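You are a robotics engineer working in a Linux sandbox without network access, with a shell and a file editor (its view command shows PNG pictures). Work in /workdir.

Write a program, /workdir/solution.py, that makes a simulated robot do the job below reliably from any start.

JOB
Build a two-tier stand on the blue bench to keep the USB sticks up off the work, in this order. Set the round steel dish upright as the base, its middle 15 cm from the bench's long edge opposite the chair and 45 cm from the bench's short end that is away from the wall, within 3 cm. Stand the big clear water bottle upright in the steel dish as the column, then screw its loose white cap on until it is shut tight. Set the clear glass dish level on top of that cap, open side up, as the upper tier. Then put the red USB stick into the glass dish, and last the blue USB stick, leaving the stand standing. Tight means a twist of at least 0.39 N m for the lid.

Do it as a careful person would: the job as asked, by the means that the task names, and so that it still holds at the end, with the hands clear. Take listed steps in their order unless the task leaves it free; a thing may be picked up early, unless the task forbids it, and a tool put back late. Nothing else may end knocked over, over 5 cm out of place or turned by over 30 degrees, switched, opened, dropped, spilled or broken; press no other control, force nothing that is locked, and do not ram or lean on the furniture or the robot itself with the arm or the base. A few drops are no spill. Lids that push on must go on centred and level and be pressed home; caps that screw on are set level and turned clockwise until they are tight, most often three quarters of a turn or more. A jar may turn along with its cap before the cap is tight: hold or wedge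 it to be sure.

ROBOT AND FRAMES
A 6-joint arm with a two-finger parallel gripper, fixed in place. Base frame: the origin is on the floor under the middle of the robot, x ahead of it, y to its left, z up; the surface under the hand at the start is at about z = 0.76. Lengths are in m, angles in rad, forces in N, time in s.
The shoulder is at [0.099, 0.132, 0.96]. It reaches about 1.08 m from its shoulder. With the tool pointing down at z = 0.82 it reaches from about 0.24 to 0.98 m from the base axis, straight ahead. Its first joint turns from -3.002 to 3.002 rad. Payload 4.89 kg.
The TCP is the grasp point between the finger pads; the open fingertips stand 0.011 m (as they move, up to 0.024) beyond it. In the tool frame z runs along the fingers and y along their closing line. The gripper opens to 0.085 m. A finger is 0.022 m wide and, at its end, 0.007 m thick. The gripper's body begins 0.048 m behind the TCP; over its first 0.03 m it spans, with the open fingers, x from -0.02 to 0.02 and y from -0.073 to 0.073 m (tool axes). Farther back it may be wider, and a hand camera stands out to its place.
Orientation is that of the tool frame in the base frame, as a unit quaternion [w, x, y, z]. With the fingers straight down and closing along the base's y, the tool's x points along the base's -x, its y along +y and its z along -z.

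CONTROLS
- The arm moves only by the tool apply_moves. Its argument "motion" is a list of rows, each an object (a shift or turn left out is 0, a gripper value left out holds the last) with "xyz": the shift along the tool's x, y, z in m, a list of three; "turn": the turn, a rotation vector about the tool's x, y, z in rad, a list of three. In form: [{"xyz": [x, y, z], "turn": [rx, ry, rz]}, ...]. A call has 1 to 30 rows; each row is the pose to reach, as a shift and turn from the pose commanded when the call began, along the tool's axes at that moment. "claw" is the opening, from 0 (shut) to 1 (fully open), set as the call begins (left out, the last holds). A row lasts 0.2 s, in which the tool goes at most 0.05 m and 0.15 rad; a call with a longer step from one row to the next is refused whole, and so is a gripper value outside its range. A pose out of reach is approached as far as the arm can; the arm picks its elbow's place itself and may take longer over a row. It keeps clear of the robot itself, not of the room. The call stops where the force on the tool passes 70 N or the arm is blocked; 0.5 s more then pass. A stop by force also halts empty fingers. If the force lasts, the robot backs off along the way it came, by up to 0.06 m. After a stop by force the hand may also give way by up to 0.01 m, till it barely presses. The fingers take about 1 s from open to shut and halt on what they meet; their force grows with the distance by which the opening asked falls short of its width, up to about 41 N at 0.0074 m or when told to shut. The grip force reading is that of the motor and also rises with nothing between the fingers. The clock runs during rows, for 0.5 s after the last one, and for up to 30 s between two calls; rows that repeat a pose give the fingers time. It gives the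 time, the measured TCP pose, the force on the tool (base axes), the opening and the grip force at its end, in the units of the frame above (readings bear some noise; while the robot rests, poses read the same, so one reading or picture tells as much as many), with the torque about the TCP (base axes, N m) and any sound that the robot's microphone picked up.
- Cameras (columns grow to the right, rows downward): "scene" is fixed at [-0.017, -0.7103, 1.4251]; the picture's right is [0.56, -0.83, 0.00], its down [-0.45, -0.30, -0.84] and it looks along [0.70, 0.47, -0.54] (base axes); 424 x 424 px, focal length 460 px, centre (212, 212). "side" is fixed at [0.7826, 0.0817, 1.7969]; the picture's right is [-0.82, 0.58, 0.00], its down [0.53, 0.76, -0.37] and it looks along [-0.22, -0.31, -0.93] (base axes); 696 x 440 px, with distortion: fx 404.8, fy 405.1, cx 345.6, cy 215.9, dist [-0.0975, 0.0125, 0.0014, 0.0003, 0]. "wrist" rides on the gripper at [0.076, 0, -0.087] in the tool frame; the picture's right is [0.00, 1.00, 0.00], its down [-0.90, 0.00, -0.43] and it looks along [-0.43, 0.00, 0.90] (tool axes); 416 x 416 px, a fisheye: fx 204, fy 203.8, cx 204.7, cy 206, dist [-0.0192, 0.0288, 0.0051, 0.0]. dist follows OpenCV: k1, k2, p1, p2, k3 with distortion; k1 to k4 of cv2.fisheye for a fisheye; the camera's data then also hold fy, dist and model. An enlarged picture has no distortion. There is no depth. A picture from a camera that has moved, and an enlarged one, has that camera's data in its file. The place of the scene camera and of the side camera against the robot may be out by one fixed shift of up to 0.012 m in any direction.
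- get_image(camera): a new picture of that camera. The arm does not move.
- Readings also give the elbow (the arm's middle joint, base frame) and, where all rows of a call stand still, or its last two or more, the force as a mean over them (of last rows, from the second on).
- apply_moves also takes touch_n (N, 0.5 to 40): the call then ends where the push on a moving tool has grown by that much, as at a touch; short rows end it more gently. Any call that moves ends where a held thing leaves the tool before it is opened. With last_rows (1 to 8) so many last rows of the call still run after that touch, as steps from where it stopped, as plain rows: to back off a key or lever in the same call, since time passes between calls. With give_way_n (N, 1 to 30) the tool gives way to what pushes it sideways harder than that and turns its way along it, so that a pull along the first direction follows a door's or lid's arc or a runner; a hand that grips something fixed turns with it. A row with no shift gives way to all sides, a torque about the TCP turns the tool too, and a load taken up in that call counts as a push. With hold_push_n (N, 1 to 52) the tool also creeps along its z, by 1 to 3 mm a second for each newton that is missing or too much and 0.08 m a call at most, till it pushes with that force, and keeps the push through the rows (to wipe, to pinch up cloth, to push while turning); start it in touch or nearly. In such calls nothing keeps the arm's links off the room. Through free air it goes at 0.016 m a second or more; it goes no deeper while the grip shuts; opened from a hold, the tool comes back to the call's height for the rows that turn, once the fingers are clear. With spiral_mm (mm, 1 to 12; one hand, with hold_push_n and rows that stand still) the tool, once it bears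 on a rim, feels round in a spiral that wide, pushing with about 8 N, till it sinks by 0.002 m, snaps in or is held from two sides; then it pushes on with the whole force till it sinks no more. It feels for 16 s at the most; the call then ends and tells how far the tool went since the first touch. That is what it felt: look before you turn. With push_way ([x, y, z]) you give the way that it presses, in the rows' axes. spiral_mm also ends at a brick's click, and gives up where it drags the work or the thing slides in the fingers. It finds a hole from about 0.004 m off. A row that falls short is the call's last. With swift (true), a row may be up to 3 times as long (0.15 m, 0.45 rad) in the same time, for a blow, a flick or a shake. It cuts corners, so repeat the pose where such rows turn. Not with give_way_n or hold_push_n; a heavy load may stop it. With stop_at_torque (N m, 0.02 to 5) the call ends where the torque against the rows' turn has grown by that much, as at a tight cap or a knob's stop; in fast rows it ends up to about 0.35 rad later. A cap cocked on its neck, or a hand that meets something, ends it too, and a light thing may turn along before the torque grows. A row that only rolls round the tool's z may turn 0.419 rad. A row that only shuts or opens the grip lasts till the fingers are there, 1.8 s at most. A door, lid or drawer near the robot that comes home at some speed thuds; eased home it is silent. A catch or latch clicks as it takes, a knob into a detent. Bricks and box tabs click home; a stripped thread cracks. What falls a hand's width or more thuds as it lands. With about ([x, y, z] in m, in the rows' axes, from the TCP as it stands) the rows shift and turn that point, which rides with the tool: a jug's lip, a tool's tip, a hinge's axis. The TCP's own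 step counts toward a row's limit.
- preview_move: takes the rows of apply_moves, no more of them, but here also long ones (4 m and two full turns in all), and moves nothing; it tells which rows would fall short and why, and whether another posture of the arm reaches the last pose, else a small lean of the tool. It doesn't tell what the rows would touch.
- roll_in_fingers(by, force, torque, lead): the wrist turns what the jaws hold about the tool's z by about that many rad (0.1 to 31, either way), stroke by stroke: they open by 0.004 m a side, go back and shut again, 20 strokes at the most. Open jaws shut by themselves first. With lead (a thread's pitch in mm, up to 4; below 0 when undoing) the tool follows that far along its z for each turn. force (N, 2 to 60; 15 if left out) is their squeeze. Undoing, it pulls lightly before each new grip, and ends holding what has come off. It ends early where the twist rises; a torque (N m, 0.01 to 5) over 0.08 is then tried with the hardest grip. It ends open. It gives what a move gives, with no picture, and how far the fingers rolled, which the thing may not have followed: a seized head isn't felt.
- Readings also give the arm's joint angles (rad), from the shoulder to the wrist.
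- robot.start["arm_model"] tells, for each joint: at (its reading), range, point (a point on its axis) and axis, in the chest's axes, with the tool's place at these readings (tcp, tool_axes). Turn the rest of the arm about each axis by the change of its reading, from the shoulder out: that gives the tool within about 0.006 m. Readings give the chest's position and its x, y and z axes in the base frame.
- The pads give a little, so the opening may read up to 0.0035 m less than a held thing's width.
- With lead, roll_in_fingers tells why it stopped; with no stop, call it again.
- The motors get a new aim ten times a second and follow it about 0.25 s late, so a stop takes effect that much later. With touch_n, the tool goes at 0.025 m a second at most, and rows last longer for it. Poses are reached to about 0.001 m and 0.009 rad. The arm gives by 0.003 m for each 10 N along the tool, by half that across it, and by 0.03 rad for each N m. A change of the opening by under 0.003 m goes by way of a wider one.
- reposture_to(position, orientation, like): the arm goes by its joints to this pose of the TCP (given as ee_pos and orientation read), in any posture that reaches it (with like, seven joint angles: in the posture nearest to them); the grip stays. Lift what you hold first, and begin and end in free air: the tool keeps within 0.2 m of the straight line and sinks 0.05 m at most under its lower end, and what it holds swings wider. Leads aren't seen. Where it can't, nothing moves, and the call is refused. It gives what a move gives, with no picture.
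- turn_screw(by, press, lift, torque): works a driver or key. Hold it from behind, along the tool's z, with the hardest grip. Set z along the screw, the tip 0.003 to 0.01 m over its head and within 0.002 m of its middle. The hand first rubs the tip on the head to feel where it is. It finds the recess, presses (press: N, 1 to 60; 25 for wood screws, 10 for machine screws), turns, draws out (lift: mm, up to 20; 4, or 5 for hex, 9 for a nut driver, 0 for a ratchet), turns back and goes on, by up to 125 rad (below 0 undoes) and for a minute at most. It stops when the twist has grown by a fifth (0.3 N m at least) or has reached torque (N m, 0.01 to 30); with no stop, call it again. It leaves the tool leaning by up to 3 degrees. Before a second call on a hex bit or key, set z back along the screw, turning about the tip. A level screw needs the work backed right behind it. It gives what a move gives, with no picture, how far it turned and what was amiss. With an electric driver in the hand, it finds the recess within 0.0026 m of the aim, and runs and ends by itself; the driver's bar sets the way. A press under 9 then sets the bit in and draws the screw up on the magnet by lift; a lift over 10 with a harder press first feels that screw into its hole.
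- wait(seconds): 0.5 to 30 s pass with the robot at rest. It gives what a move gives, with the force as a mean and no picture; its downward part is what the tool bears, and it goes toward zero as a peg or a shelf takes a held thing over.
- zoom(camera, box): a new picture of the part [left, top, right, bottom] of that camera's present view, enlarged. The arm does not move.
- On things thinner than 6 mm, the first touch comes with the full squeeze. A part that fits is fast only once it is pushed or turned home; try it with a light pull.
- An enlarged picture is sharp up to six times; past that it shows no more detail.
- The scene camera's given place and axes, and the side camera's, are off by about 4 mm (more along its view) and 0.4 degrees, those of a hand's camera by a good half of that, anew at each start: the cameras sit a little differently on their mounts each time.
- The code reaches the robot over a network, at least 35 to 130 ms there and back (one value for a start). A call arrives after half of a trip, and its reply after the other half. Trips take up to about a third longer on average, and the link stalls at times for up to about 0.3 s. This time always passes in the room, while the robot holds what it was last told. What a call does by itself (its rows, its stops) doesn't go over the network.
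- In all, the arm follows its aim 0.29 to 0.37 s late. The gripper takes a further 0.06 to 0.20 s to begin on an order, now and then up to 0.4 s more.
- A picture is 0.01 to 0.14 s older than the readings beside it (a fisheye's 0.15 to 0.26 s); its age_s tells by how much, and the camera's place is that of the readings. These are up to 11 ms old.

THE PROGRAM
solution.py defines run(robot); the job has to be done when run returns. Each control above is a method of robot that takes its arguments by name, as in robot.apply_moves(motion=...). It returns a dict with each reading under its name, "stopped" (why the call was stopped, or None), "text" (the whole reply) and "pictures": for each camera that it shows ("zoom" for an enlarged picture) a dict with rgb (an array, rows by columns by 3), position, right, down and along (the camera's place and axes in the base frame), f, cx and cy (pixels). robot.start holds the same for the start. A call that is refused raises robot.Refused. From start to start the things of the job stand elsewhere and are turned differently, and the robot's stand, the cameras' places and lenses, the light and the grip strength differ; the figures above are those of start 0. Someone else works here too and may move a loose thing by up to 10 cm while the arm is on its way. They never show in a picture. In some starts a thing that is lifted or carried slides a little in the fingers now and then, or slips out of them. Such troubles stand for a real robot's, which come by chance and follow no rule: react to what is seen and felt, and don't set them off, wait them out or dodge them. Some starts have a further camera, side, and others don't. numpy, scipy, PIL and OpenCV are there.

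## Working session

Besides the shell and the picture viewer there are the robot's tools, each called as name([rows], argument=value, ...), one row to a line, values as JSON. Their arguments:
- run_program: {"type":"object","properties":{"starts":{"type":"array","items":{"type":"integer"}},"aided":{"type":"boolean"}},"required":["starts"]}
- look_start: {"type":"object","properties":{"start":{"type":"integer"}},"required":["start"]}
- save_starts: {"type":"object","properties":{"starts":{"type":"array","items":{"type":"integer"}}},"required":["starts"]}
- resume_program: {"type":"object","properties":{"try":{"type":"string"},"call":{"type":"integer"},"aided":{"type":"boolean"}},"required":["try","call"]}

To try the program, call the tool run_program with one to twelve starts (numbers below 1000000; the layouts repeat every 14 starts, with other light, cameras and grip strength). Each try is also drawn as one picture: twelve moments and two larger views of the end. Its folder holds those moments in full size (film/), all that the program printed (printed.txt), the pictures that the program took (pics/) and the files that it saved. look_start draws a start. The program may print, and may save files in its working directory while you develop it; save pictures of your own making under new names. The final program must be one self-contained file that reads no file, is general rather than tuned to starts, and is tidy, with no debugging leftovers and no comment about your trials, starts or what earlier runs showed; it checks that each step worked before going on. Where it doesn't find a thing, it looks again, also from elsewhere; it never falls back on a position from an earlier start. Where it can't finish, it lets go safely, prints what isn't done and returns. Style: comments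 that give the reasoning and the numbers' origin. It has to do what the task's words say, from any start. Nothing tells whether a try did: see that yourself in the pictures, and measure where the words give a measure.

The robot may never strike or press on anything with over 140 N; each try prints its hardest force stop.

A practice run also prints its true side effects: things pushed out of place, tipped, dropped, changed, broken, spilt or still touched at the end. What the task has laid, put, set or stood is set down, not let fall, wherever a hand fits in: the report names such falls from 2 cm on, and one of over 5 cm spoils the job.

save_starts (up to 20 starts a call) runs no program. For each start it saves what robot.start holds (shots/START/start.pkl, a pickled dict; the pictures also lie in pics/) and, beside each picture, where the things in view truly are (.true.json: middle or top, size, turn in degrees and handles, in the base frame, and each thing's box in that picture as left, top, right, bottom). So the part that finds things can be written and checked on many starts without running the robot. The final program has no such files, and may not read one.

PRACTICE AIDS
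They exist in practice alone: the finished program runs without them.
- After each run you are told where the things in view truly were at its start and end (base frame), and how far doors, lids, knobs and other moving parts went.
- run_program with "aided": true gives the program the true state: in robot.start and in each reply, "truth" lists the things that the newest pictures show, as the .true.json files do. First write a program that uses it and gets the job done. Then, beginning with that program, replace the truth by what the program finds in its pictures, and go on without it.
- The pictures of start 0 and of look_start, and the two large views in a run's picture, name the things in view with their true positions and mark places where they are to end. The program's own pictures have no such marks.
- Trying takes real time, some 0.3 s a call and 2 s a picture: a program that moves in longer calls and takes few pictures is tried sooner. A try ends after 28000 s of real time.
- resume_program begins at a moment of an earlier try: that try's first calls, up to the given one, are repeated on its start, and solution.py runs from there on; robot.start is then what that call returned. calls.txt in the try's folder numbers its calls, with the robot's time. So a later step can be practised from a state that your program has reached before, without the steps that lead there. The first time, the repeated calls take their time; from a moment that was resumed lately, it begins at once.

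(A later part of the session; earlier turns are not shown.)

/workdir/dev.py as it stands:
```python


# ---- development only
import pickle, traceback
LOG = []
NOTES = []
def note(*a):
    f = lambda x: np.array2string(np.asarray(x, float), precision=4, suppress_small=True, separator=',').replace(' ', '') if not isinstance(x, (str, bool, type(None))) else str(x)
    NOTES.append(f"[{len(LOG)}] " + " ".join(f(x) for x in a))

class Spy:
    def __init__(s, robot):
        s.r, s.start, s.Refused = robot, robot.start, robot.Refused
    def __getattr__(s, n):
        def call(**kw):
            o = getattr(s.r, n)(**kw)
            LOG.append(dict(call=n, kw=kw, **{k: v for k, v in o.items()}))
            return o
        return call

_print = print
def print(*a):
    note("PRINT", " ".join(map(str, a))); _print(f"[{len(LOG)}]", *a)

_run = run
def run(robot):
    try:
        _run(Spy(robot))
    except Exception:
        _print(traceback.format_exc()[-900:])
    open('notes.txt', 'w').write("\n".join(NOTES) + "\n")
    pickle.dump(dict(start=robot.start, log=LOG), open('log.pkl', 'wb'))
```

```bash
cd /workdir; grep -h "twist" runs/015_start3/notes.txt | head -20 | cut -c1-100; echo; grep -h "twist" runs/015_start5/notes.txt | awk '{print $1,$4,$5,$6}' | tail -36| paste - - ; grep -B3 "no longer" runs/015_start4/notes.txt;  grep -B4 "missed" runs/015_start5/notes.txt
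```

```text
[174] twist [0.8083,-0.1003,0.9794] [-1.,0.1,13.9] [0.04,0.06,-0.06] 0.0185
[175] twist [0.8077,-0.0995,0.9785] [-5.2,1.4,29.9] [0.15,0.14,0.02] 0.0185
[176] twist [0.8077,-0.0995,0.978] [-4.4,1.3,41.3] [0.05,0.13,0.01] 0.0206
[177] twist [0.8077,-0.0994,0.9775] [-8.1,1.3,55.6] [0.13,0.13,0.01] 0.0208
[178] twist [0.8073,-0.0983,0.9774] [-3.9,3.6,62.1] [0.06,0.13,0.11] 0.0215
[179] twist [0.8086,-0.0981,0.9772] [-0.8,3.3,60.4] [-0.08,0.14,0.29] 0.0213
[180] twist [0.809,-0.0986,0.9768] [-0.1,1.,61.2] [-0.06,0.2,0.36] 0.0219
[181] twist [0.8091,-0.099,0.9764] [-0.2,0.4,62.6] [-0.08,0.23,0.29] 0.0231
[182] twist [0.8088,-0.0999,0.9753] [0.4,1.2,60.9] [0.02,0.25,0.] 0.0246
[197] twist [0.8126,-0.1014,0.9792] [-1.5,0.3,14.2] [0.,0.07,0.01] 0.0178
[198] twist [0.8128,-0.1015,0.9791] [-2.8,0.7,26.4] [0.02,0.2,0.03] 0.0183
[199] twist [0.8125,-0.1016,0.9788] [-2.4,1.4,42.] [0.06,0.21,0.01] 0.0194
[200] twist [0.8125,-0.1015,0.9786] [-3.2,1.9,56.4] [0.03,0.22,0.] 0.0194
[201] twist [0.8134,-0.1012,0.9782] [-2.2,1.8,62.1] [0.01,0.25,0.36] 0.02
[202] twist [0.8134,-0.1015,0.9781] [0.4,2.5,61.8] [-0.01,0.22,0.48] 0.02
[203] twist [0.8136,-0.1014,0.978] [-1.3,0.9,63.5] [-0.25,0.28,0.54] 0.02
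[204] twist [0.8142,-0.1016,0.9782] [0.6,-0.5,61.] [-0.34,0.19,0.41] 0.02

[217] [-6.,2.5,43.9] [0.06,0.36,-0.03] 0.0173	[218] [-5.7,4.1,53.8] [0.07,0.3,0.] 0.0229
[219] [-5.,3.8,61.8] [0.01,0.33,0.] 0.0204	[220] [-1.3,3.3,62.7] [-0.03,0.28,0.33] 0.0204
[221] [-2.5,3.1,60.5] [0.01,0.27,0.32] 0.0204	[222] [-2.7,0.4,63.6] [0.,0.3,0.31] 0.0217
[223] [0.2,-1.6,60.7] [-0.05,0.29,0.3] 0.0225	[224] [-2.1,-1.1,63.2] [0.02,0.31,0.16] 0.0225
[225] [-0.7,-1.,62.7] [0.1,0.31,0.18] 0.0244	[246] [0.8,-0.3,15.4] [0.05,0.04,-0.01] 0.0184
[247] [0.2,0.6,28.1] [0.07,0.07,0.01] 0.019	[248] [-4.3,3.3,42.3] [0.17,0.18,-0.01] 0.019
[249] [-5.,2.9,54.7] [0.09,0.35,-0.01] 0.0195	[250] [-3.8,4.7,60.3] [0.05,0.27,-0.03] 0.02
[251] [0.6,2.9,62.1] [-0.06,0.11,0.36] 0.0204	[252] [0.4,2.2,64.9] [-0.07,0.23,0.43] 0.0208
[253] [-0.4,-1.,59.5] [-0.13,0.21,0.38] 0.0212	[254] [-1.1,-0.8,63.1] [-0.07,0.33,0.36] 0.0224
[255] [-0.2,-2.1,62.] [0.,0.26,0.04] 0.0188	[256] [0.7,-1.4,59.5] [0.02,0.21,0.1] 0.0267
[276] [1.2,-0.7,15.2] [-0.02,0.05,0.08] 0.018	[277] [-0.5,1.7,29.6] [0.06,0.11,0.02] 0.0185
[278] [-2.7,2.9,44.3] [0.12,0.27,-0.03] 0.0193	[279] [-4.9,4.6,58.] [0.18,0.33,-0.02] 0.0199
[280] [-1.8,3.7,62.2] [0.06,0.24,0.46] 0.0198	[281] [0.2,2.6,62.2] [0.04,0.21,0.45] 0.0197
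[282] [-0.1,2.7,61.1] [-0.03,0.27,0.46] 0.0197	[283] [-0.1,-0.2,61.1] [-0.21,0.3,0.42] 0.0197
[284] [2.3,-0.3,64.3] [-0.25,0.32,0.46] 0.0197	[285] [0.8,-2.9,62.8] [-0.38,0.49,0.4] 0.0198
[286] [-0.5,-4.1,62.2] [-0.27,0.54,0.45] 0.02	[287] [-4.3,-4.9,65.3] [-0.19,0.65,0.26] 0.0197
[288] [-3.3,-5.4,63.4] [0.,0.6,0.41] 0.0197	[289] [-5.2,-1.4,60.9] [0.21,0.42,0.38] 0.0197
[290] [-4.4,2.2,63.4] [0.46,0.19,0.38] 0.0199	[291] [-6.2,2.8,63.9] [0.45,0.11,0.5] 0.0203
[168] measure white cap 0.8741 [0.7697,0.1703,0.76] 0.
[171] shut white cap 0.0312
[175] measure water bottle 0.4996 [0.8057,-0.097,0.764] 0.
[175] PRINT cap: the water bottle is no longer where it was
[336] measure red USB stick 0.9104 [0.7441,-0.0306,0.7599] 1.3754
[336] grasp red USB stick 0. 1. 1.3754 0.0434
[340] measure red USB stick 0.9298 [0.7441,-0.0312,0.7599] 1.3769
[345] shut red USB stick 0.0001
[345] PRINT red: the fingers missed the red USB stick
```

```bash
cd /workdir && ls && wc -l parts/*.py dev.py && cat parts/10_head.py parts/20_vision.py
```

```text
aid.py
base.py
cal009.pkl
dev.py
ds.py
ev.py
lg.py
mk.sh
mont.py
p1.py
p2.py
p3.py
p4.py
parts
pics
runs
shapes_try.py
shots
solution.py
start0
summ.py
t1.py
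t2.py
t3.py
t4.py
t5.py
t6.py
t7.py
t8.py
t9.py
v
   30 parts/10_head.py
  167 parts/20_vision.py
  166 parts/30_arm.py
  217 parts/40_things.py
  135 parts/50_plan.py
  408 parts/60_job.py
   32 dev.py
 1155 total
"""Build a two-tier stand on the blue bench: steel dish, capped bottle, glass dish, two USB sticks.

Everything is found with the hand camera. A sweep along the bench gives its corner, the things of
the job and a map of the clutter; each thing is then measured again close up just before it is
taken, in the fingers just before it is set down, and once more where it stands.
Lengths are in m, angles in rad, forces in N.
"""
from dataclasses import dataclass, replace

import cv2
import numpy as np
from scipy.ndimage import distance_transform_edt, map_coordinates
from scipy.optimize import least_squares
from scipy.spatial.transform import Rotation

UP = np.array([0.0, 0.0, 1.0])
TOOL_DOWN = np.diag([-1.0, 1.0, -1.0])      # fingers down, closing along the base's y


def rot(vector):
    return Rotation.from_rotvec(vector).as_matrix()


def heading(angle):
    return np.array([np.cos(angle), np.sin(angle), 0.0])


def ramp(x, zero, one):
    return np.clip((x - zero) / (one - zero), 0.0, 1.0)


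# ------------------------------------------------------------------------------------ pictures

def project(pic, points):
    """Pixel (column, row) of base-frame points, in a fisheye picture or an enlarged one."""
    d = np.asarray(points) - pic["position"]
    x, y, z = d @ pic["right"], d @ pic["down"], d @ pic["along"]
    if pic.get("model") == "fisheye":
        r = np.hypot(x, y) + 1e-12
        t = np.arctan2(r, z)
        scale = t * (1 + sum(k * t ** (2 * i + 2) for i, k in enumerate(pic["dist"]))) / r
    else:
        scale = 1 / np.maximum(z, 1e-6)
    return np.stack([pic["cx"] + pic["f"] * x * scale,
                     pic["cy"] + pic.get("fy", pic["f"]) * y * scale], -1)


def relative_colours(pic):
    """Log of each pixel's colour over the bench's, which takes out exposure and colour cast."""
    if "relative" not in pic:
        rgb = pic["rgb"].astype(np.float32) + 4
        r, g, b = np.moveaxis(rgb, -1, 0)
        blue = (b > 1.55 * r) & (b > 1.2 * g) & (b > 110)
        bench = np.median(rgb[blue], 0) if blue.mean() > 0.01 else np.float32([95, 145, 225])
        pic["relative"] = np.log(rgb / bench)
    return pic["relative"]


def sample(pic, points):
    """Relative colours at a 2-D array of points, and which of them the picture shows."""
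    px = project(pic, points).astype(np.float32) - 0.5      # pixel centres lie at halves
    rows, cols = pic["rgb"].shape[:2]
    seen = (px.min(-1) > 1) & (px[..., 0] < cols - 2) & (px[..., 1] < pic.get("free_rows", rows - 2))
    if pic.get("model") == "fisheye":                       # black beyond the lens's circle
        seen &= np.hypot(px[..., 0] - pic["cx"], px[..., 1] - pic["cy"]) < 1.03 * pic["f"]
    colours = cv2.remap(relative_colours(pic), px[..., 0], px[..., 1], cv2.INTER_LINEAR,
                        borderMode=cv2.BORDER_REPLICATE)
    return colours, seen


def colour_classes(colours):
    """Memberships from 0 to 1. Measured tint (red over blue, against the bench's): bench and its
    shadows 0, glass 0.15, blue stick 0.3, white and steel 0.85, red stick 1.7."""
    r, light, b = np.moveaxis(colours, -1, 0)
    tint = r - b
    grey = ramp(tint, 0.4, 0.6) * ramp(tint, 1.35, 1.15) * ramp(light, -1.3, -1.0)
    return {"bench": ramp(tint, 0.6, 0.45) * ramp(light, -0.75, -0.55),
            "hazy": ramp(tint, 0.03, 0.12) * ramp(tint, 0.95, 0.75) * ramp(light, -0.5, -0.3),
            "navy": ramp(tint, 0.1, 0.2) * ramp(tint, 0.65, 0.5) * ramp(light, -0.02, -0.12)
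                    * ramp(light, -0.95, -0.75),
            "dark": ramp(light, -0.75, -1.0),
            "grey": grey,
            "white": grey * ramp(light, -0.05, 0.15),
            "red": ramp(tint, 0.95, 1.25) * ramp(r - light, 0.65, 0.85)}


def edge_field(colours):
    """Edge direction as a doubled angle (either contrast counts), scaled by the edges nearby so
    that the faint rim of glass weighs as much as a white cap's."""
    smooth = cv2.GaussianBlur(colours, (0, 0), 0.9)
    gradient = (cv2.Sobel(smooth, -1, 0, 1) + 1j * cv2.Sobel(smooth, -1, 1, 0)) / 8
    energy = (np.abs(gradient) ** 2).sum(-1)
    floor = 0.007 ** 2                                      # some three times the grain's slope
    field = (gradient ** 2).sum(-1) / (0.5 * energy + cv2.GaussianBlur(energy, (0, 0), 2.0) + floor)
    return {"edge_cos": field.real, "edge_sin": field.imag}


# A shape is a list of terms (cue, height over the thing's foot, points, normals, weight): what a
# picture should show at those points when it is flattened onto the plane at that height.

def circle(radius, z, weight):
    a = np.linspace(0, 2 * np.pi, 360, endpoint=False)
    return "edge", z, radius * np.exp(1j * a), a, weight


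def band(cue, inner, outer, z, weight):
    grid = np.add.outer(*np.outer([1, 1j], np.linspace(-outer, outer, 241))).ravel()
    return cue, z, grid[(abs(grid) >= inner) & (abs(grid) <= outer)], None, weight


def patch(cue, x0, x1, half_width, z, weight, skip=0.0):
    grid = np.add.outer(np.linspace(x0, x1, 161), 1j * np.linspace(-half_width, half_width, 81)).ravel()
    return cue, z, grid[abs(grid.imag) >= skip], None, weight


def sides(x0, x1, half_width, z, weight):
    x = np.linspace(x0, x1, 120)
    return "edge", z, np.r_[x + 1j * half_width, x - 1j * half_width], np.full(240, np.pi / 2), weight


def end(x, half_width, z, weight):
    return "edge", z, x + 1j * np.linspace(-half_width, half_width, 60), np.zeros(60), weight


def stick_shape(cue):
    """A 45 x 18 mm coloured body and a 13 x 12 mm steel plug, which points along +x."""
    z = 0.006
    return [patch(cue, -0.028, 0.015, 0.008, z, 0.45), patch("grey", 0.017, 0.028, 0.005, z, 0.2),
            patch(cue, -0.028, 0.028, 0.016, z, -0.45, skip=0.011),
            patch(cue, -0.036, -0.031, 0.008, z, -0.1), patch("grey", 0.031, 0.036, 0.005, z, -0.05),
            sides(-0.025, 0.013, 0.009, z, 0.2), end(-0.029, 0.006, z, 0.075), end(0.029, 0.005, z, 0.075)]


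def kernel(points, weights, res, reach):
    """The weighted points spread bilinearly over a square grid."""
    size = 2 * reach + 1
    x, y = points.real / res + reach, points.imag / res + reach
    i, j = x.astype(int), y.astype(int)
    out = sum(np.bincount((i + di) * size + j + dj, weights * wi * wj, size * size)
              for di, wi in ((0, 1 - (x - i)), (1, x - i)) for dj, wj in ((0, 1 - (y - j)), (1, y - j)))
    return out.reshape(size, size).astype(np.float32)


def plane_grid(origin, axes, counts, res):
    u, v = (np.arange(-n, n + 1) * res for n in counts)
    return origin + u[:, None, None] * axes[:, 0] + v[None, :, None] * axes[:, 1]


def plane_cues(pics, grid):
    """Each cue on a grid of points, as a mean over the pictures that show the point."""
    total, count = {}, 0
    for pic in pics:
        colours, seen = sample(pic, grid)
        count = count + seen
        for cue, value in {**colour_classes(colours), **edge_field(colours)}.items():
            total[cue] = total.get(cue, 0) + value * seen
    return {cue: (value / np.maximum(count, 1)).astype(np.float32) for cue, value in total.items()}


def summit(values):
    """Offset of a parabola's top from the middle of three values."""
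    bend = values[0] - 2 * values[1] + values[2]
    return float(np.clip(0.5 * (values[0] - values[2]) / bend, -1, 1)) if bend < 0 else 0.0


def match(pics, shape, origin, half, res, angles=(0.0,), axes=np.eye(3), count=1):
    """The best places for a shape's foot within `half` of origin, on the plane of the first two
    axes, as a list of (score, point, angle). A perfect match scores about 1."""
    reach = int(max(abs(term[2]).max() for term in shape) / res) + 2
    counts = (np.broadcast_to(half, 2) / res).astype(int) + 1
    grid = plane_grid(origin, axes, counts + reach, res)
    cues = {z: plane_cues(pics, grid + z * axes[:, 2]) for z in {term[1] for term in shape}}
    scores = []
    for angle in angles:
        kernels = {}
        for cue, z, points, normals, weight in shape:
            parts = {cue: 1.0} if normals is None else {"edge_cos": np.cos(2 * (normals + angle)),
                                                        "edge_sin": np.sin(2 * (normals + angle))}
            for part, w in parts.items():
                k = kernel(points * np.exp(1j * angle), w * weight / len(points), res, reach)
                kernels[z, part] = kernels.get((z, part), 0) + k
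        scores.append(sum(cv2.filter2D(cues[z][part], -1, k) for (z, part), k in kernels.items()))
    scores = np.array(scores)
    best = np.full(grid.shape[:2], -np.inf)
    best[reach:-reach, reach:-reach] = scores.max(0)[reach:-reach, reach:-reach]
    found = []
    for _ in range(count):
        i, j = np.unravel_index(best.argmax(), best.shape)
        a = scores[:, i, j].argmax()
        shift = summit(scores[a, i - 1:i + 2, j]) * axes[:, 0] + summit(scores[a, i, j - 1:j + 2]) * axes[:, 1]
        angle = angles[a]
        if 0 < a < len(angles) - 1:
            angle += summit(scores[a - 1:a + 2, i, j]) * (angles[1] - angles[0])
        found.append((float(best[i, j]), grid[i, j] + res * shift, angle))
        best[np.linalg.norm(grid - grid[i, j], axis=-1) < 0.03] = -np.inf
    return found
```

```bash
cd /workdir && cat parts/30_arm.py parts/40_things.py
```

```text
# ------------------------------------------------------------------------------------- the arm

FULL_OPEN = 0.085
CAMERA = np.array([0.076, 0.0, -0.087])     # the hand camera in the tool frame
# From the arm's model: first axis in the chest frame, TCP to wrist, the wrist's two offsets, and
# upper arm plus forearm (0.817) less a margin from the stretched-out elbow.
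SHOULDER, HAND_LENGTH, WRIST_SIDE, WRIST_BACK, STRETCH = np.array([0.06, 0, 0]), 0.242, 0.134, 0.1, 0.802
ROLL_LIMIT = 2.8                            # of the last joint's 3.05 either way


class Setback(Exception):
    """A step did not go as planned; it is tried again from a fresh look."""


def fingertip(opening):
    """How far the tips stand beyond the TCP: they swing on 57 mm links, from 0.024 to 0.011."""
    return 0.024 - 0.057 + np.sqrt(0.057 ** 2 - (opening / 2 - 0.0065) ** 2)


def attitude(yaw, lean):
    return rot([lean[0], lean[1], 0.0]) @ rot(yaw * UP) @ TOOL_DOWN


def hand_spheres(opening):
    """The gripper, camera and flange as rows of (x, y, z, radius) in the tool frame."""
    tip, pad = fingertip(opening), opening / 2
    knuckle = 0.046 + 0.01 * opening / FULL_OPEN
    finger = [(x, pad + 0.004, tip - d, 0.005) for x in (-0.007, 0.007) for d in (0.005, 0.014)]
    finger += [(0, pad + 0.009, tip - 0.024, 0.012), (0, pad + 0.012, tip - 0.042, 0.016),
               (0, (pad + 0.014 + knuckle) / 2, -0.042, 0.018), (0, knuckle, -0.064, 0.018),
               (0, 0.038, -0.085, 0.022)]
    body = [(0, 0, z, 0.043) for z in (-0.09, -0.12, -0.15, -0.18, -0.21)]
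    camera = [(*CAMERA, 0.031), (0.05, 0, -0.11, 0.025)]
    return np.array(finger + [(x, -y, z, r) for x, y, z, r in finger] + body + camera)


class Arm:
    """Moves to base-frame poses and takes calibrated pictures."""

    def __init__(self, robot):
        self.robot = robot
        self.read(robot.start)
        self.aim = self.p, self.R
        self.shoulder = np.array(robot.start["chest position"]) + SHOULDER
        self.opening = self.width
        self.holding = False
        self.camera_error = np.zeros(6)     # shift and turn in the camera's own axes
        self.lens = robot.get_image(camera="wrist")["pictures"]["wrist"]
        self.mount = (self.R.T @ (self.lens["position"] - self.p),
                      self.R.T @ np.column_stack([self.lens[k] for k in ("right", "down", "along")]))

    def read(self, reply):
        w, x, y, z = reply["orientation"]
        self.p, self.R = np.array(reply["ee_pos"]), Rotation.from_quat([x, y, z, w]).as_matrix()
        self.width, self.force, self.torque = reply["width"], np.array(reply["force"]), np.array(reply["ft_torque"])
        return reply["stopped"]

    def wrist(self, p, R):
        """For poses (N x 3, N x 3 x 3): first joint, last joint, the reach left to spare, and
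        points along the wrist housings and the forearm's end."""
        centre = p - HAND_LENGTH * R[:, :, 2]
        d = centre - self.shoulder
        radius = np.maximum(np.hypot(d[:, 0], d[:, 1]), 2 * WRIST_SIDE)
        first = np.arctan2(d[:, 1], d[:, 0]) - np.arcsin(WRIST_SIDE / radius)
        side = np.column_stack([-np.sin(first), np.cos(first), 0 * first])
        outward = np.cross(R[:, :, 2], side)
        outward /= np.linalg.norm(outward, axis=1)[:, None]
        last = np.arctan2((outward * R[:, :, 1]).sum(1), -(outward * R[:, :, 0]).sum(1))
        inner = centre - WRIST_BACK * outward
        forearm = inner - WRIST_SIDE * side
        spare = STRETCH - np.linalg.norm(forearm - self.shoulder, axis=1)
        points = [centre + 0.02 * outward, centre - 0.03 * outward, centre - 0.065 * outward]
        points += [inner + s * side for s in (0.02, -0.02, -0.06, -0.1, -0.14)]
        return first, last, spare, np.stack(points, 1)

    def angles(self, p, R):
        """Yaw and lean of a pose, with the yaw unwound to where the last joint can follow."""
        axis = np.cross(-UP, R[:, 2])
        lean = axis * np.arcsin(np.linalg.norm(axis)) / (np.linalg.norm(axis) + 1e-12)
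        flat = rot(lean).T @ R @ TOOL_DOWN
        yaw = np.arctan2(flat[1, 0], flat[0, 0])
        first, last = (a[0] for a in self.wrist(p[None], R[None])[:2])
        return np.array([yaw + 2 * np.pi * np.round((first - last - yaw) / (2 * np.pi)), *lean[:2]])

    def between(self, start, goal, shares):
        a, b = self.angles(*start), self.angles(*goal)
        mixed = a + np.outer(shares, b - a)
        return start[0] + np.outer(shares, goal[0] - start[0]), np.array([attitude(m[0], m[1:]) for m in mixed])

    def rows(self, motion, **options):
        """One call. Returns whether it was stopped; a thing lost on the way is a setback."""
        stopped = self.read(self.robot.apply_moves(motion=motion, **options))
        # Rows count from the commanded pose, which the arm rounds to about 1 mm and half a degree.
        # So it is tracked here, and only drawn a little toward each reading.
        p, R = self.aim
        p, R = p + R @ motion[-1].get("xyz", np.zeros(3)), R @ rot(motion[-1].get("turn", np.zeros(3)))
        off = Rotation.from_matrix(self.R @ R.T).as_rotvec()
        trust = 1.0 if np.linalg.norm(self.p - p) > 0.0015 or np.linalg.norm(off) > 0.015 else 0.3
        self.aim = p + trust * (self.p - p), rot(trust * off) @ R
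        if stopped and "left the tool" in stopped:
            if self.holding:
                self.holding = False
                raise Setback("it slipped out of the fingers")
            return False
        return bool(stopped)

    def move(self, p, R=None, speed=0.2, touch=None):
        """Go straight to a pose, easing in and out. Returns whether a touch ended the move."""
        goal = np.asarray(p, float), self.aim[1] if R is None else R
        options = {} if touch is None else {"touch_n": touch}
        for attempt in range(6):
            here, axes = self.aim
            distance = np.linalg.norm(goal[0] - here)
            turn = np.linalg.norm(self.angles(*goal) - self.angles(here, axes))
            if attempt and distance < 0.0015 and turn < 0.015:
                break
            steps = max(distance / (0.2 * speed), turn / 0.13, 1e-6)    # a row lasts 0.2 s
            share = min(1.0, 24 / steps)
            count = int(np.ceil(steps * share))
            pace = np.ones(count) if touch or count < 2 else np.r_[0.25, 0.6, np.ones(count - 1), 0.8, 0.4, 0.1]
            points, turns = self.between(self.aim, goal, share * np.cumsum(pace) / pace.sum())
            motion = [{"xyz": (axes.T @ (q - here)).tolist(), "turn": Rotation.from_matrix(axes.T @ Q).as_rotvec().tolist()}
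                      for q, Q in zip(points, turns)]
            if self.rows(motion, **options):
                if touch is None:
                    raise Setback("the arm met something on its way")
                return True
        if np.linalg.norm(goal[0] - self.p) > 0.01:
            raise Setback("the arm fell short of a pose")
        return False

    def set_opening(self, opening):
        if opening > self.opening:
            self.holding = False
        if abs(opening - self.opening) > 1e-3:
            self.opening = opening
            self.rows([{}], claw=min(1.0, opening / FULL_OPEN))

    def placed(self, pic, error=None):
        """The picture with the camera's pose worked out from the tool's. The pose that comes with a
        picture is a mm or two off in the base frame, which no calibration of the mount takes out."""
        error = self.camera_error if error is None else error
        (p, R), (offset, axes) = pic["tool"], self.mount
        right, down, along = (R @ axes @ rot(error[3:])).T
        return dict(pic, position=p + R @ (offset + axes @ error[:3]), right=right, down=down, along=along)

    def settle(self):
        """A fisheye picture is up to 0.26 s older than its pose, so the hand must have been still."""
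        self.rows([{}])

    def wide_picture(self):
        self.settle()
        pic = self.robot.get_image(camera="wrist")["pictures"]["wrist"]
        return self.placed(dict(pic, tool=(self.p, self.R), free_rows=226))     # below that, the fingers

    def close_picture(self, point, radius):
        """An enlarged picture of the ball of that radius round a point."""
        self.settle()
        lens = self.placed(dict(self.lens, tool=(self.p, self.R)))
        size = lens["rgb"].shape[0]
        half = lens["f"] * np.arctan(radius / np.linalg.norm(point - lens["position"]))
        half = int(np.clip(half, size / 12, size / 3))      # sharp up to six times
        u, v = np.clip(project(lens, point), half, size - half).astype(int).tolist()
        pic = self.robot.zoom(camera="wrist", box=[u - half, v - half, u + half, v + half])["pictures"]["zoom"]
        return self.placed(dict(pic, tool=lens["tool"]))

# ---------------------------------------------------------------------------------- the things

STEEL, BOTTLE, CAP, GLASS, RED, BLUE = ("steel dish", "water bottle", "white cap", "glass dish",
                                        "red USB stick", "blue USB stick")
# Heights over each thing's own foot, measured from calibrated close-ups and by touch.
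STEEL_FLOOR, GLASS_FLOOR, GLASS_RIM = 0.004, 0.004, 0.0305
COLLAR, MOUTH, SHUT_TOP = 0.1722, 0.188, 0.1915     # the bottle's white ring, its mouth, its shut cap
CAP_HEIGHT, STICK_HALF, STICK_HEIGHT = 0.016, 0.029, 0.009


@dataclass
class Grip:
    """The tool's pose in a thing's own frame."""
    p: np.ndarray
    R: np.ndarray
    width: float                # what the fingers read on it
    opening: float              # on the way in and out
    cost: float
    final: bool                 # fit for the thing's place in the stand, not just to move it aside

    def pose(self, foot, turn):
        """The tool's pose when the thing has this foot and rotation."""
        return foot + turn @ self.p, turn @ self.R


def grip(point, lowest, width, opening, turn=0.0, pitch=0.0, final=True):
    """Pads round `point`, leaning about their closing line, no corner of a tip under `lowest`."""
    R = rot(turn * UP) @ TOOL_DOWN @ rot([0, pitch, 0])
    bite = (point[2] - lowest - 0.011 * abs(np.sin(pitch))) / np.cos(pitch)
    return Grip(np.array(point) - (fingertip(width) - bite) * R[:, 2], R, width, opening,
                abs(pitch) + (0 if final else 2), final)


def rim_pinch(side, pitch):
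    """The steel dish is as wide as the open gripper, so its wall is pinched. The wall slopes
    outward, and the fingers lean with it so that the dish stays level."""
    R = TOOL_DOWN @ rot([side * 0.38, 0, 0]) @ rot([0, pitch, 0])
    tips = np.array([0, side * 0.0368, 0.0088 + 0.011 * abs(np.sin(pitch))])
    return Grip(tips - fingertip(0.004) * R[:, 2], R, 0.005, 0.02, abs(pitch), True)


PITCHES = np.radians([0, 8, -8, 16, -16, 24, -24, 32, -32])
STICK_GRIPS = [grip((0, 0, 0.0045), 0.0015, width, opening, turn + flip, pitch, final=not turn and abs(pitch) < 0.3)
               for turn, width, opening in ((0, 0.018, 0.036), (np.pi / 2, 0.058, 0.078))
               for flip in (0, np.pi) for pitch in PITCHES]
STICK_SOLIDS = [(x, 0.011, 0.0, STICK_HEIGHT) for x in (-0.02, -0.007, 0.007, 0.02)]


@dataclass
class Kind:
    shape: list
    accept: float               # least score of a close-up; true ones score about 0.2 more
    solids: list                # upright cylinders: (place along its x, radius, bottom, top)
    grips: list
    round: bool = True

    @property
    def radius(self):
        return max(abs(x) + r for x, r, _, _ in self.solids)

    @property
    def height(self):
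        return max(top for _, _, _, top in self.solids)


GLASS_RIMS = [circle(0.035, GLASS_RIM, 0.35), circle(0.0318, GLASS_RIM, 0.3), circle(0.0338, 0.0045, 0.175),
              circle(0.0308, 0.0045, 0.175)]
KINDS = {
    BOTTLE: Kind([circle(0.016, COLLAR, 0.25), circle(0.0132, COLLAR, 0.25),
                  band("white", 0.0136, 0.0156, COLLAR, 0.5), band("white", 0, 0.011, COLLAR, -0.3),
                  band("white", 0.018, 0.023, COLLAR, -0.2)], 0.5,
                 [(0, 0.033, 0, 0.142), (0, 0.025, 0.142, 0.16), (0, 0.017, 0.16, MOUTH)],
                 [grip((0, 0, 0.179), 0.167, 0.027, 0.055, pitch=a) for a in PITCHES[:7]]),
    STEEL: Kind([circle(0.0416, 0.0163, 0.5), band("grey", 0, 0.039, 0.0163, 0.5),
                 band("grey", 0.044, 0.05, 0.0163, -0.4)], 0.62,
                [(0, 0.042, 0, 0.017)], [rim_pinch(s, a) for s in (1, -1) for a in PITCHES[:3]]),
    CAP: Kind([circle(0.016, CAP_HEIGHT, 0.4), band("white", 0, 0.015, CAP_HEIGHT, 0.6),
               band("white", 0.018, 0.023, CAP_HEIGHT, -0.6)], 0.62,
              [(0, 0.016, 0, CAP_HEIGHT)],
              [grip((0, 0, 0.009), 0.003, 0.032, 0.05, pitch=a, final=not a) for a in PITCHES]),
    GLASS: Kind([circle(0.035, GLASS_RIM, 0.3), circle(0.0318, GLASS_RIM, 0.25), circle(0.0338, 0.0045, 0.15),
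                 circle(0.0308, 0.0045, 0.15), band("hazy", 0, 0.031, GLASS_RIM, 0.25),
                 band("hazy", 0.04, 0.048, 0.0045, -0.1), band("grey", 0.033, 0.041, GLASS_RIM, -0.4)], 0.48,
                [(0, 0.035, 0, GLASS_RIM)], [grip((0, 0, 0.018), 0.005, 0.069, FULL_OPEN, pitch=a) for a in PITCHES]),
    RED: Kind(stick_shape("red"), 0.58, STICK_SOLIDS, STICK_GRIPS, round=False),
    BLUE: Kind(stick_shape("navy"), 0.52, STICK_SOLIDS, STICK_GRIPS, round=False),
}
KINDS.update(base=KINDS[STEEL], column=KINDS[BOTTLE], tier=KINDS[GLASS])


@dataclass
class Place:
    foot: np.ndarray
    angle: float = 0.0


def spot(pics, name, near, half, res, count=1, shape=None):
    """The best matches of a thing whose foot is at near's height, whichever way it is turned."""
    angles = (0.0,) if KINDS[name].round else np.arange(36) * np.pi / 18
    found = match(pics, shape or KINDS[name].shape, near, half, res, angles, count=count)
    return [(score, Place(foot, angle)) for score, foot, angle in found]


def refine(pic, name, place, shape=None):
    """A match's score and place again, as finely as the picture allows."""
    angles = (0.0,) if KINDS[name].round else place.angle + 0.03 * np.arange(-4, 5)
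    res = np.clip(np.linalg.norm(place.foot - pic["position"]) / pic["f"], 0.0003, 0.001)
    score, foot, angle = match([pic], shape or KINDS[name].shape, place.foot, 0.003, res, angles)[0]
    return score, Place(foot, angle)


def prism_distance(across, along):
    """Signed distance to an upright prism, from those to its outline and to its ends."""
    return np.hypot(np.maximum(across, 0), np.maximum(along, 0)) + np.minimum(np.maximum(across, along), 0)


def cylinder_distance(points, centre, radius, bottom, top):
    d = points - centre
    return prism_distance(np.hypot(d[..., 0], d[..., 1]) - radius, np.maximum(bottom - d[..., 2], d[..., 2] - top))


def thing_distance(points, name, place):
    return np.min([cylinder_distance(points, place.foot + x * heading(place.angle), r, bottom, top)
                   for x, r, bottom, top in KINDS[name].solids], 0)


def thing_spheres(name):
    """Points on a thing's outside, as spheres of no radius in its own frame."""
    return np.array([(x + r * np.cos(a), r * np.sin(a), z, 0.0) for x, r, bottom, top in KINDS[name].solids
                     for z in np.linspace(bottom, top, 2 + int((top - bottom) / 0.03))
                     for a in np.arange(12) * np.pi / 6])


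# ----------------------------------------------------------------------------------- the bench

@dataclass
class Bench:
    """Axes: x inward from the long edge on the robot's side, y along it, z up. The chair stands
    at the far edge. The corner is that of the free short end, beyond which there is open floor."""
    corner: np.ndarray
    axes: np.ndarray
    sense: float                # +1 where the bench lies toward +y of the corner

    def point(self, inward, along):
        return self.corner + inward * self.axes[:, 0] + self.sense * along * self.axes[:, 1]

    def coordinates(self, points):
        return (points - self.corner) @ self.axes * [1, self.sense, 1]


def find_bench(pics, height):
    """Fit the lines where the blue top meets the dark floor. The flag says if an end was seen."""
    res = 0.003
    grid = plane_grid(np.array([0.7, 0.0, height]), np.eye(3), (170, 300), res)
    cues = plane_cues(pics, grid)
    top, floor = (cv2.GaussianBlur(cues[k], (0, 0), 2.0) for k in ("bench", "dark"))
    slope = np.stack(np.gradient(top - floor), -1)
    border = (top > 0.2) & (floor > 0.2) & (np.linalg.norm(slope, axis=-1) > 0.12)
    points, normals = grid[border][:, :2], slope[border] / np.linalg.norm(slope[border], axis=-1)[:, None]

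    def line(normal, usable):
        """The points on the best-supported line that faces this way."""
        facing = usable & (normals @ normal > 0.95)
        offsets = points @ normal
        counts, edges = np.histogram(offsets[facing], np.arange(-1.5, 1.5, 0.004))
        middle = edges[np.convolve(counts, [1, 2, 1], "same").argmax()] + 0.002
        return facing & (abs(offsets - middle) < 0.008)

    everywhere = np.ones(len(points), bool)
    edge = max((line(heading(a)[:2], everywhere) for a in np.radians(np.arange(-45, 46))), key=np.sum)
    if edge.sum() < 100:
        raise Setback("the bench's edge is not in view")
    middle = points[edge].mean(0)
    inward = np.linalg.svd(points[edge] - middle, full_matrices=False)[2][1]
    inward *= np.sign(inward @ middle)
    axes = rot(np.arctan2(inward[1], inward[0]) * UP)
    along, near = axes[:2, 1], (points - middle) @ inward < 0.25
    sense, short = max(((s, line(s * along, near)) for s in (1, -1)), key=lambda e: e[1].sum())
    seen = short.sum() > 50
    corner = middle + along * ((points[short] - middle) @ along).mean() if seen else middle
    return Bench(np.r_[corner, height], axes, sense), seen


class Clutter:
    """Where other things stand on the bench: the places that the sweep's pictures don't show bare."""
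    RES, DEPTH = 0.003, 0.4     # beyond that depth the sweep sees nothing, so all counts as taken

    def __init__(self, pics, bench, length, things):
        self.bench = bench
        cells = np.indices((int(self.DEPTH / self.RES), int(length / self.RES)))
        grid = bench.point(*(cells[..., None] + 0.5) * self.RES)
        covered, views = 0, 0
        for pic in pics:
            colours, seen = sample(pic, grid)
            eye = pic["position"]
            seen &= (cells.min(0) > 4) & (np.linalg.norm(grid - eye, axis=-1) < 0.65)
            for name, place in things:                      # the job's own things hide part of the view
                for h in np.linspace(0, KINDS[name].height, 2 + int(KINDS[name].height / 0.015)):
                    seen &= thing_distance(grid + (eye - grid) * h / (eye - bench.corner)[2], name, place) > 0.012
            # The bench's own colour changes with the sheen, so it is taken from close by.
            bare = colour_classes(colours)["bench"] * seen * (abs(colours[..., 0] - colours[..., 2]) < 0.4)
            local = cv2.GaussianBlur(colours * bare[..., None], (0, 0), 10)
            local /= cv2.GaussianBlur(bare, (0, 0), 10)[..., None] + 1e-3
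            other = (abs(colours - local).max(-1) > 0.18) & seen    # stains and shadows stay under 0.18
            covered += cv2.morphologyEx(other.astype(np.uint8), cv2.MORPH_CLOSE, np.ones((5, 5), np.uint8)) * seen
            views += seen
        taken = cv2.morphologyEx((covered > 0.6 * views).astype(np.uint8), cv2.MORPH_OPEN, np.ones((3, 3), np.uint8))
        taken[-1] = 1
        self.field = (distance_transform_edt(1 - taken) - distance_transform_edt(taken)) * self.RES

    def distance(self, points, height=np.inf):
        """How far points are from the clutter, if all of it is that high."""
        where = self.bench.coordinates(points)
        across = map_coordinates(self.field, np.moveaxis(where[..., :2] / self.RES - 0.5, -1, 0), order=1,
                                 mode="nearest")
        return prism_distance(across, where[..., 2] - height)
```

```bash
cd /workdir && cat parts/50_plan.py dev.py mk.sh
```

```text
# ------------------------------------------------------------------------------------ planning

# The clutter's heights aren't measured. Plugs and tins reach LOW, and that must be kept clear of;
# bottles reach TALL, and the hand keeps clear of that too wherever it has the choice.
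LOW, TALL = 0.058, 0.14
HOUSING = 0.047                 # radius of the arm's wrist housings
AZIMUTHS = np.arange(24) * np.pi / 12
HOVER = 0.07                    # over a grasp; from there the fingers don't hide the thing


class Planner:
    """Knows what stands where, picks poses that keep clear of it, and takes the hand there."""

    def __init__(self, arm):
        self.arm = arm
        self.things = {}        # name: Place, for what stands; the held thing is not among them
        self.clutter = None
        self.level = 0.76       # the bench's top as the task gives it, until it is measured
        self.load = None        # name and Grip of the held thing

    def gaps(self, p, R, opening, things):
        """For N poses, the least distance of hand, wrist and load from each obstacle."""
        spheres = hand_spheres(opening)
        if self.load:
            name, held = self.load
            load = thing_spheres(name)
            spheres = np.vstack([spheres, np.column_stack([(load[:, :3] - held.p) @ held.R, load[:, 3]])])
        housings = self.arm.wrist(p, R)[3]
        points = np.concatenate([p[:, None] + np.einsum("nij,mj->nmi", R, spheres[:, :3]), housings], 1)
        radii = np.r_[spheres[:, 3], np.full(housings.shape[1], HOUSING)]
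        distances = {name: thing_distance(points, name, place) for name, place in things.items()}
        distances["bench"] = points[..., 2] - self.level
        if self.clutter:
            distances.update(low=self.clutter.distance(points, LOW), tall=self.clutter.distance(points, TALL))
        else:                   # until the bench is mapped, the bottle might be anywhere
            distances["unknown"] = distances["bench"] - MOUTH - 0.01
        return {name: (d - radii).min(1) for name, d in distances.items()}

    def raised(self, p, R, height):
        """Poses lifted to at least that height, and drawn in where the arm is too short up there."""
        p = np.column_stack([p[:, :2], np.maximum(p[:, 2], height)])
        for _ in range(4):
            inward = (self.arm.shoulder - p) * [1, 1, 0]
            short = np.maximum(-self.arm.wrist(p, R)[2], 0)
            p = p + 1.3 * short[:, None] * inward / np.linalg.norm(inward, axis=1)[:, None]
        return p

    def choose(self, p, R, cost, opening, things=None, hover=0.0):
        """The index of the best of N poses and its least gap, or None. The hand comes down to a
        pose from above, so the whole column over it counts."""
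        things = self.things if things is None else things
        p, R = np.asarray(p), np.asarray(R)
        _, roll, spare, _ = self.arm.wrist(p, R)
        usable = np.flatnonzero((abs(roll) < ROLL_LIMIT) & (spare > 0) & (self.arm.wrist(p + hover * UP, R)[2] > 0))
        if not len(usable):
            return None
        p, R = p[usable], R[usable]
        column = [self.gaps(self.raised(p, R, p[:, 2] + h), R, opening, things) for h in np.arange(0, 0.26, 0.025)]
        gaps = {name: np.min([g[name] for g in column], 0) for name in column[0] if name != "bench"}
        doubt = np.exp(-np.maximum(gaps.pop("tall", np.inf), -0.02) / 0.015)
        # What can be toppled gets a wider berth than what lies flat.
        gap = np.min([g - (0.006 if self.is_high(name, things) else 0.001) for name, g in gaps.items()]
                     + [np.full(len(p), 0.1)], 0)
        turn = Rotation.from_matrix(self.arm.R.T @ R).magnitude()
        total = np.broadcast_to(cost, len(roll))[usable] + 3 * np.exp(-gap / 0.012) + 0.5 * doubt + 0.04 * (turn + abs(roll[usable]))
        best = np.where(gap > 0, total, np.inf).argmin()
        return (usable[best], gap[best]) if gap[best] > 0 else None

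    def is_high(self, name, things):
        return name in things and things[name].foot[2] + KINDS[name].height > self.level + 0.1

    def travel(self, p, R):
        """Up, across at the lowest height that clears everything, and down."""
        arm = self.arm
        ends, turns = np.array([arm.p, p]), np.array([arm.R, R])
        for height in np.r_[0, ends[:, 2].min() + np.arange(0.01, 0.45, 0.01)]:
            up, over = self.raised(ends, turns, height)
            path = arm.between((up, arm.R), (over, R), np.linspace(0, 1, 40))
            gaps = self.gaps(*path, max(arm.opening, arm.width), self.things)
            if arm.wrist(*path)[2].min() > -0.008 and all(
                    g.min() > (0.03 if self.is_high(name, self.things) else 0.012) for name, g in gaps.items()):
                break
        else:
            raise Setback("there is no clear way")
        speed = 0.12 if self.load else 0.22     # gently with a load: the bottle is open
        if np.linalg.norm(up - arm.p) > 0.002:
            arm.move(up, speed=speed)
        if np.linalg.norm(over - p) > 0.002:
            arm.move(over, R, speed)
        arm.move(p, R, speed)

    def view(self, point, height, radius, yaws=AZIMUTHS):
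        """An enlarged picture of a point, from that much higher and as nearly over it as the reach allows."""
        outward = (point - self.arm.shoulder) * [1, 1, 0]
        axis = np.cross(outward / np.linalg.norm(outward), UP)
        leans = np.repeat([0.0, 0.15, 0.3, 0.45, 0.6, 0.8], len(yaws))
        R = np.array([attitude(yaw, lean * axis) for yaw, lean in zip(np.resize(yaws, len(leans)), leans)])
        self.go_to_best(point - R @ CAMERA - R[:, :, 2] * (height / np.cos(leans))[:, None], R, 2 * leans)
        return self.arm.close_picture(point, radius)

    def go_to_best(self, p, R, cost):
        choice = self.choose(p, R, cost, self.arm.opening)
        if choice is None:
            raise Setback("there is no clear place to look from")
        self.travel(p[choice[0]], R[choice[0]])

    def grasp(self, name, things=None, final_only=False):
        """The best Grip on a thing, the angle of the thing's frame for it, and its gap; or None."""
        things = dict(self.things if things is None else things)
        place, kind = things.pop(name), KINDS[name]
        choices = []
        for opening in {g.opening for g in kind.grips}:
            options = [(g, a) for g in kind.grips if g.opening == opening and (g.final or not final_only)
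                       for a in (AZIMUTHS if kind.round else [place.angle])]
            if options:
                p, R = zip(*(g.pose(place.foot, rot(a * UP)) for g, a in options))
                choice = self.choose(p, R, [g.cost for g, _ in options], opening, things, HOVER)
                if choice:
                    choices.append((*options[choice[0]], choice[1]))
        return min(choices, key=lambda c: c[0].cost + 3 * np.exp(-c[2] / 0.012), default=None)

    def free_place(self, name, near, things):
        """The nearest spot on the bench with room for a hand all round it."""
        inward, along = np.meshgrid(np.arange(0.06, 0.3, 0.01), np.arange(0.06, 1.3, 0.01))
        points = self.clutter.bench.point(inward.reshape(-1, 1), along.reshape(-1, 1))
        room = self.clutter.distance(points) - 0.015
        for other, place in things.items():
            if other != name:
                level = points + (place.foot[2] - self.level) * UP
                room = np.minimum(room, thing_distance(level, other, place) - 0.07 * self.is_high(other, things))
        too_far = np.maximum(np.linalg.norm((points - self.arm.shoulder)[:, :2], axis=1) - 0.82, 0)
        lack = np.maximum(KINDS[name].radius + 0.04 - room, 0)
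        return points[(np.linalg.norm(points - near, axis=1) + 30 * (lack + too_far)).argmin()]


# ---- development only
import pickle, traceback
LOG = []
NOTES = []
def note(*a):
    f = lambda x: np.array2string(np.asarray(x, float), precision=4, suppress_small=True, separator=',').replace(' ', '') if not isinstance(x, (str, bool, type(None))) else str(x)
    NOTES.append(f"[{len(LOG)}] " + " ".join(f(x) for x in a))

class Spy:
    def __init__(s, robot):
        s.r, s.start, s.Refused = robot, robot.start, robot.Refused
    def __getattr__(s, n):
        def call(**kw):
            o = getattr(s.r, n)(**kw)
            LOG.append(dict(call=n, kw=kw, **{k: v for k, v in o.items()}))
            return o
        return call

_print = print
def print(*a):
    note("PRINT", " ".join(map(str, a))); _print(f"[{len(LOG)}]", *a)

_run = run
def run(robot):
    try:
        _run(Spy(robot))
    except Exception:
        _print(traceback.format_exc()[-900:])
    open('notes.txt', 'w').write("\n".join(NOTES) + "\n")
    pickle.dump(dict(start=robot.start, log=LOG), open('log.pkl', 'wb'))
cat parts/*.py dev.py > solution.py; python -m pyflakes solution.py 2>/dev/null; python -c "import solution"
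```

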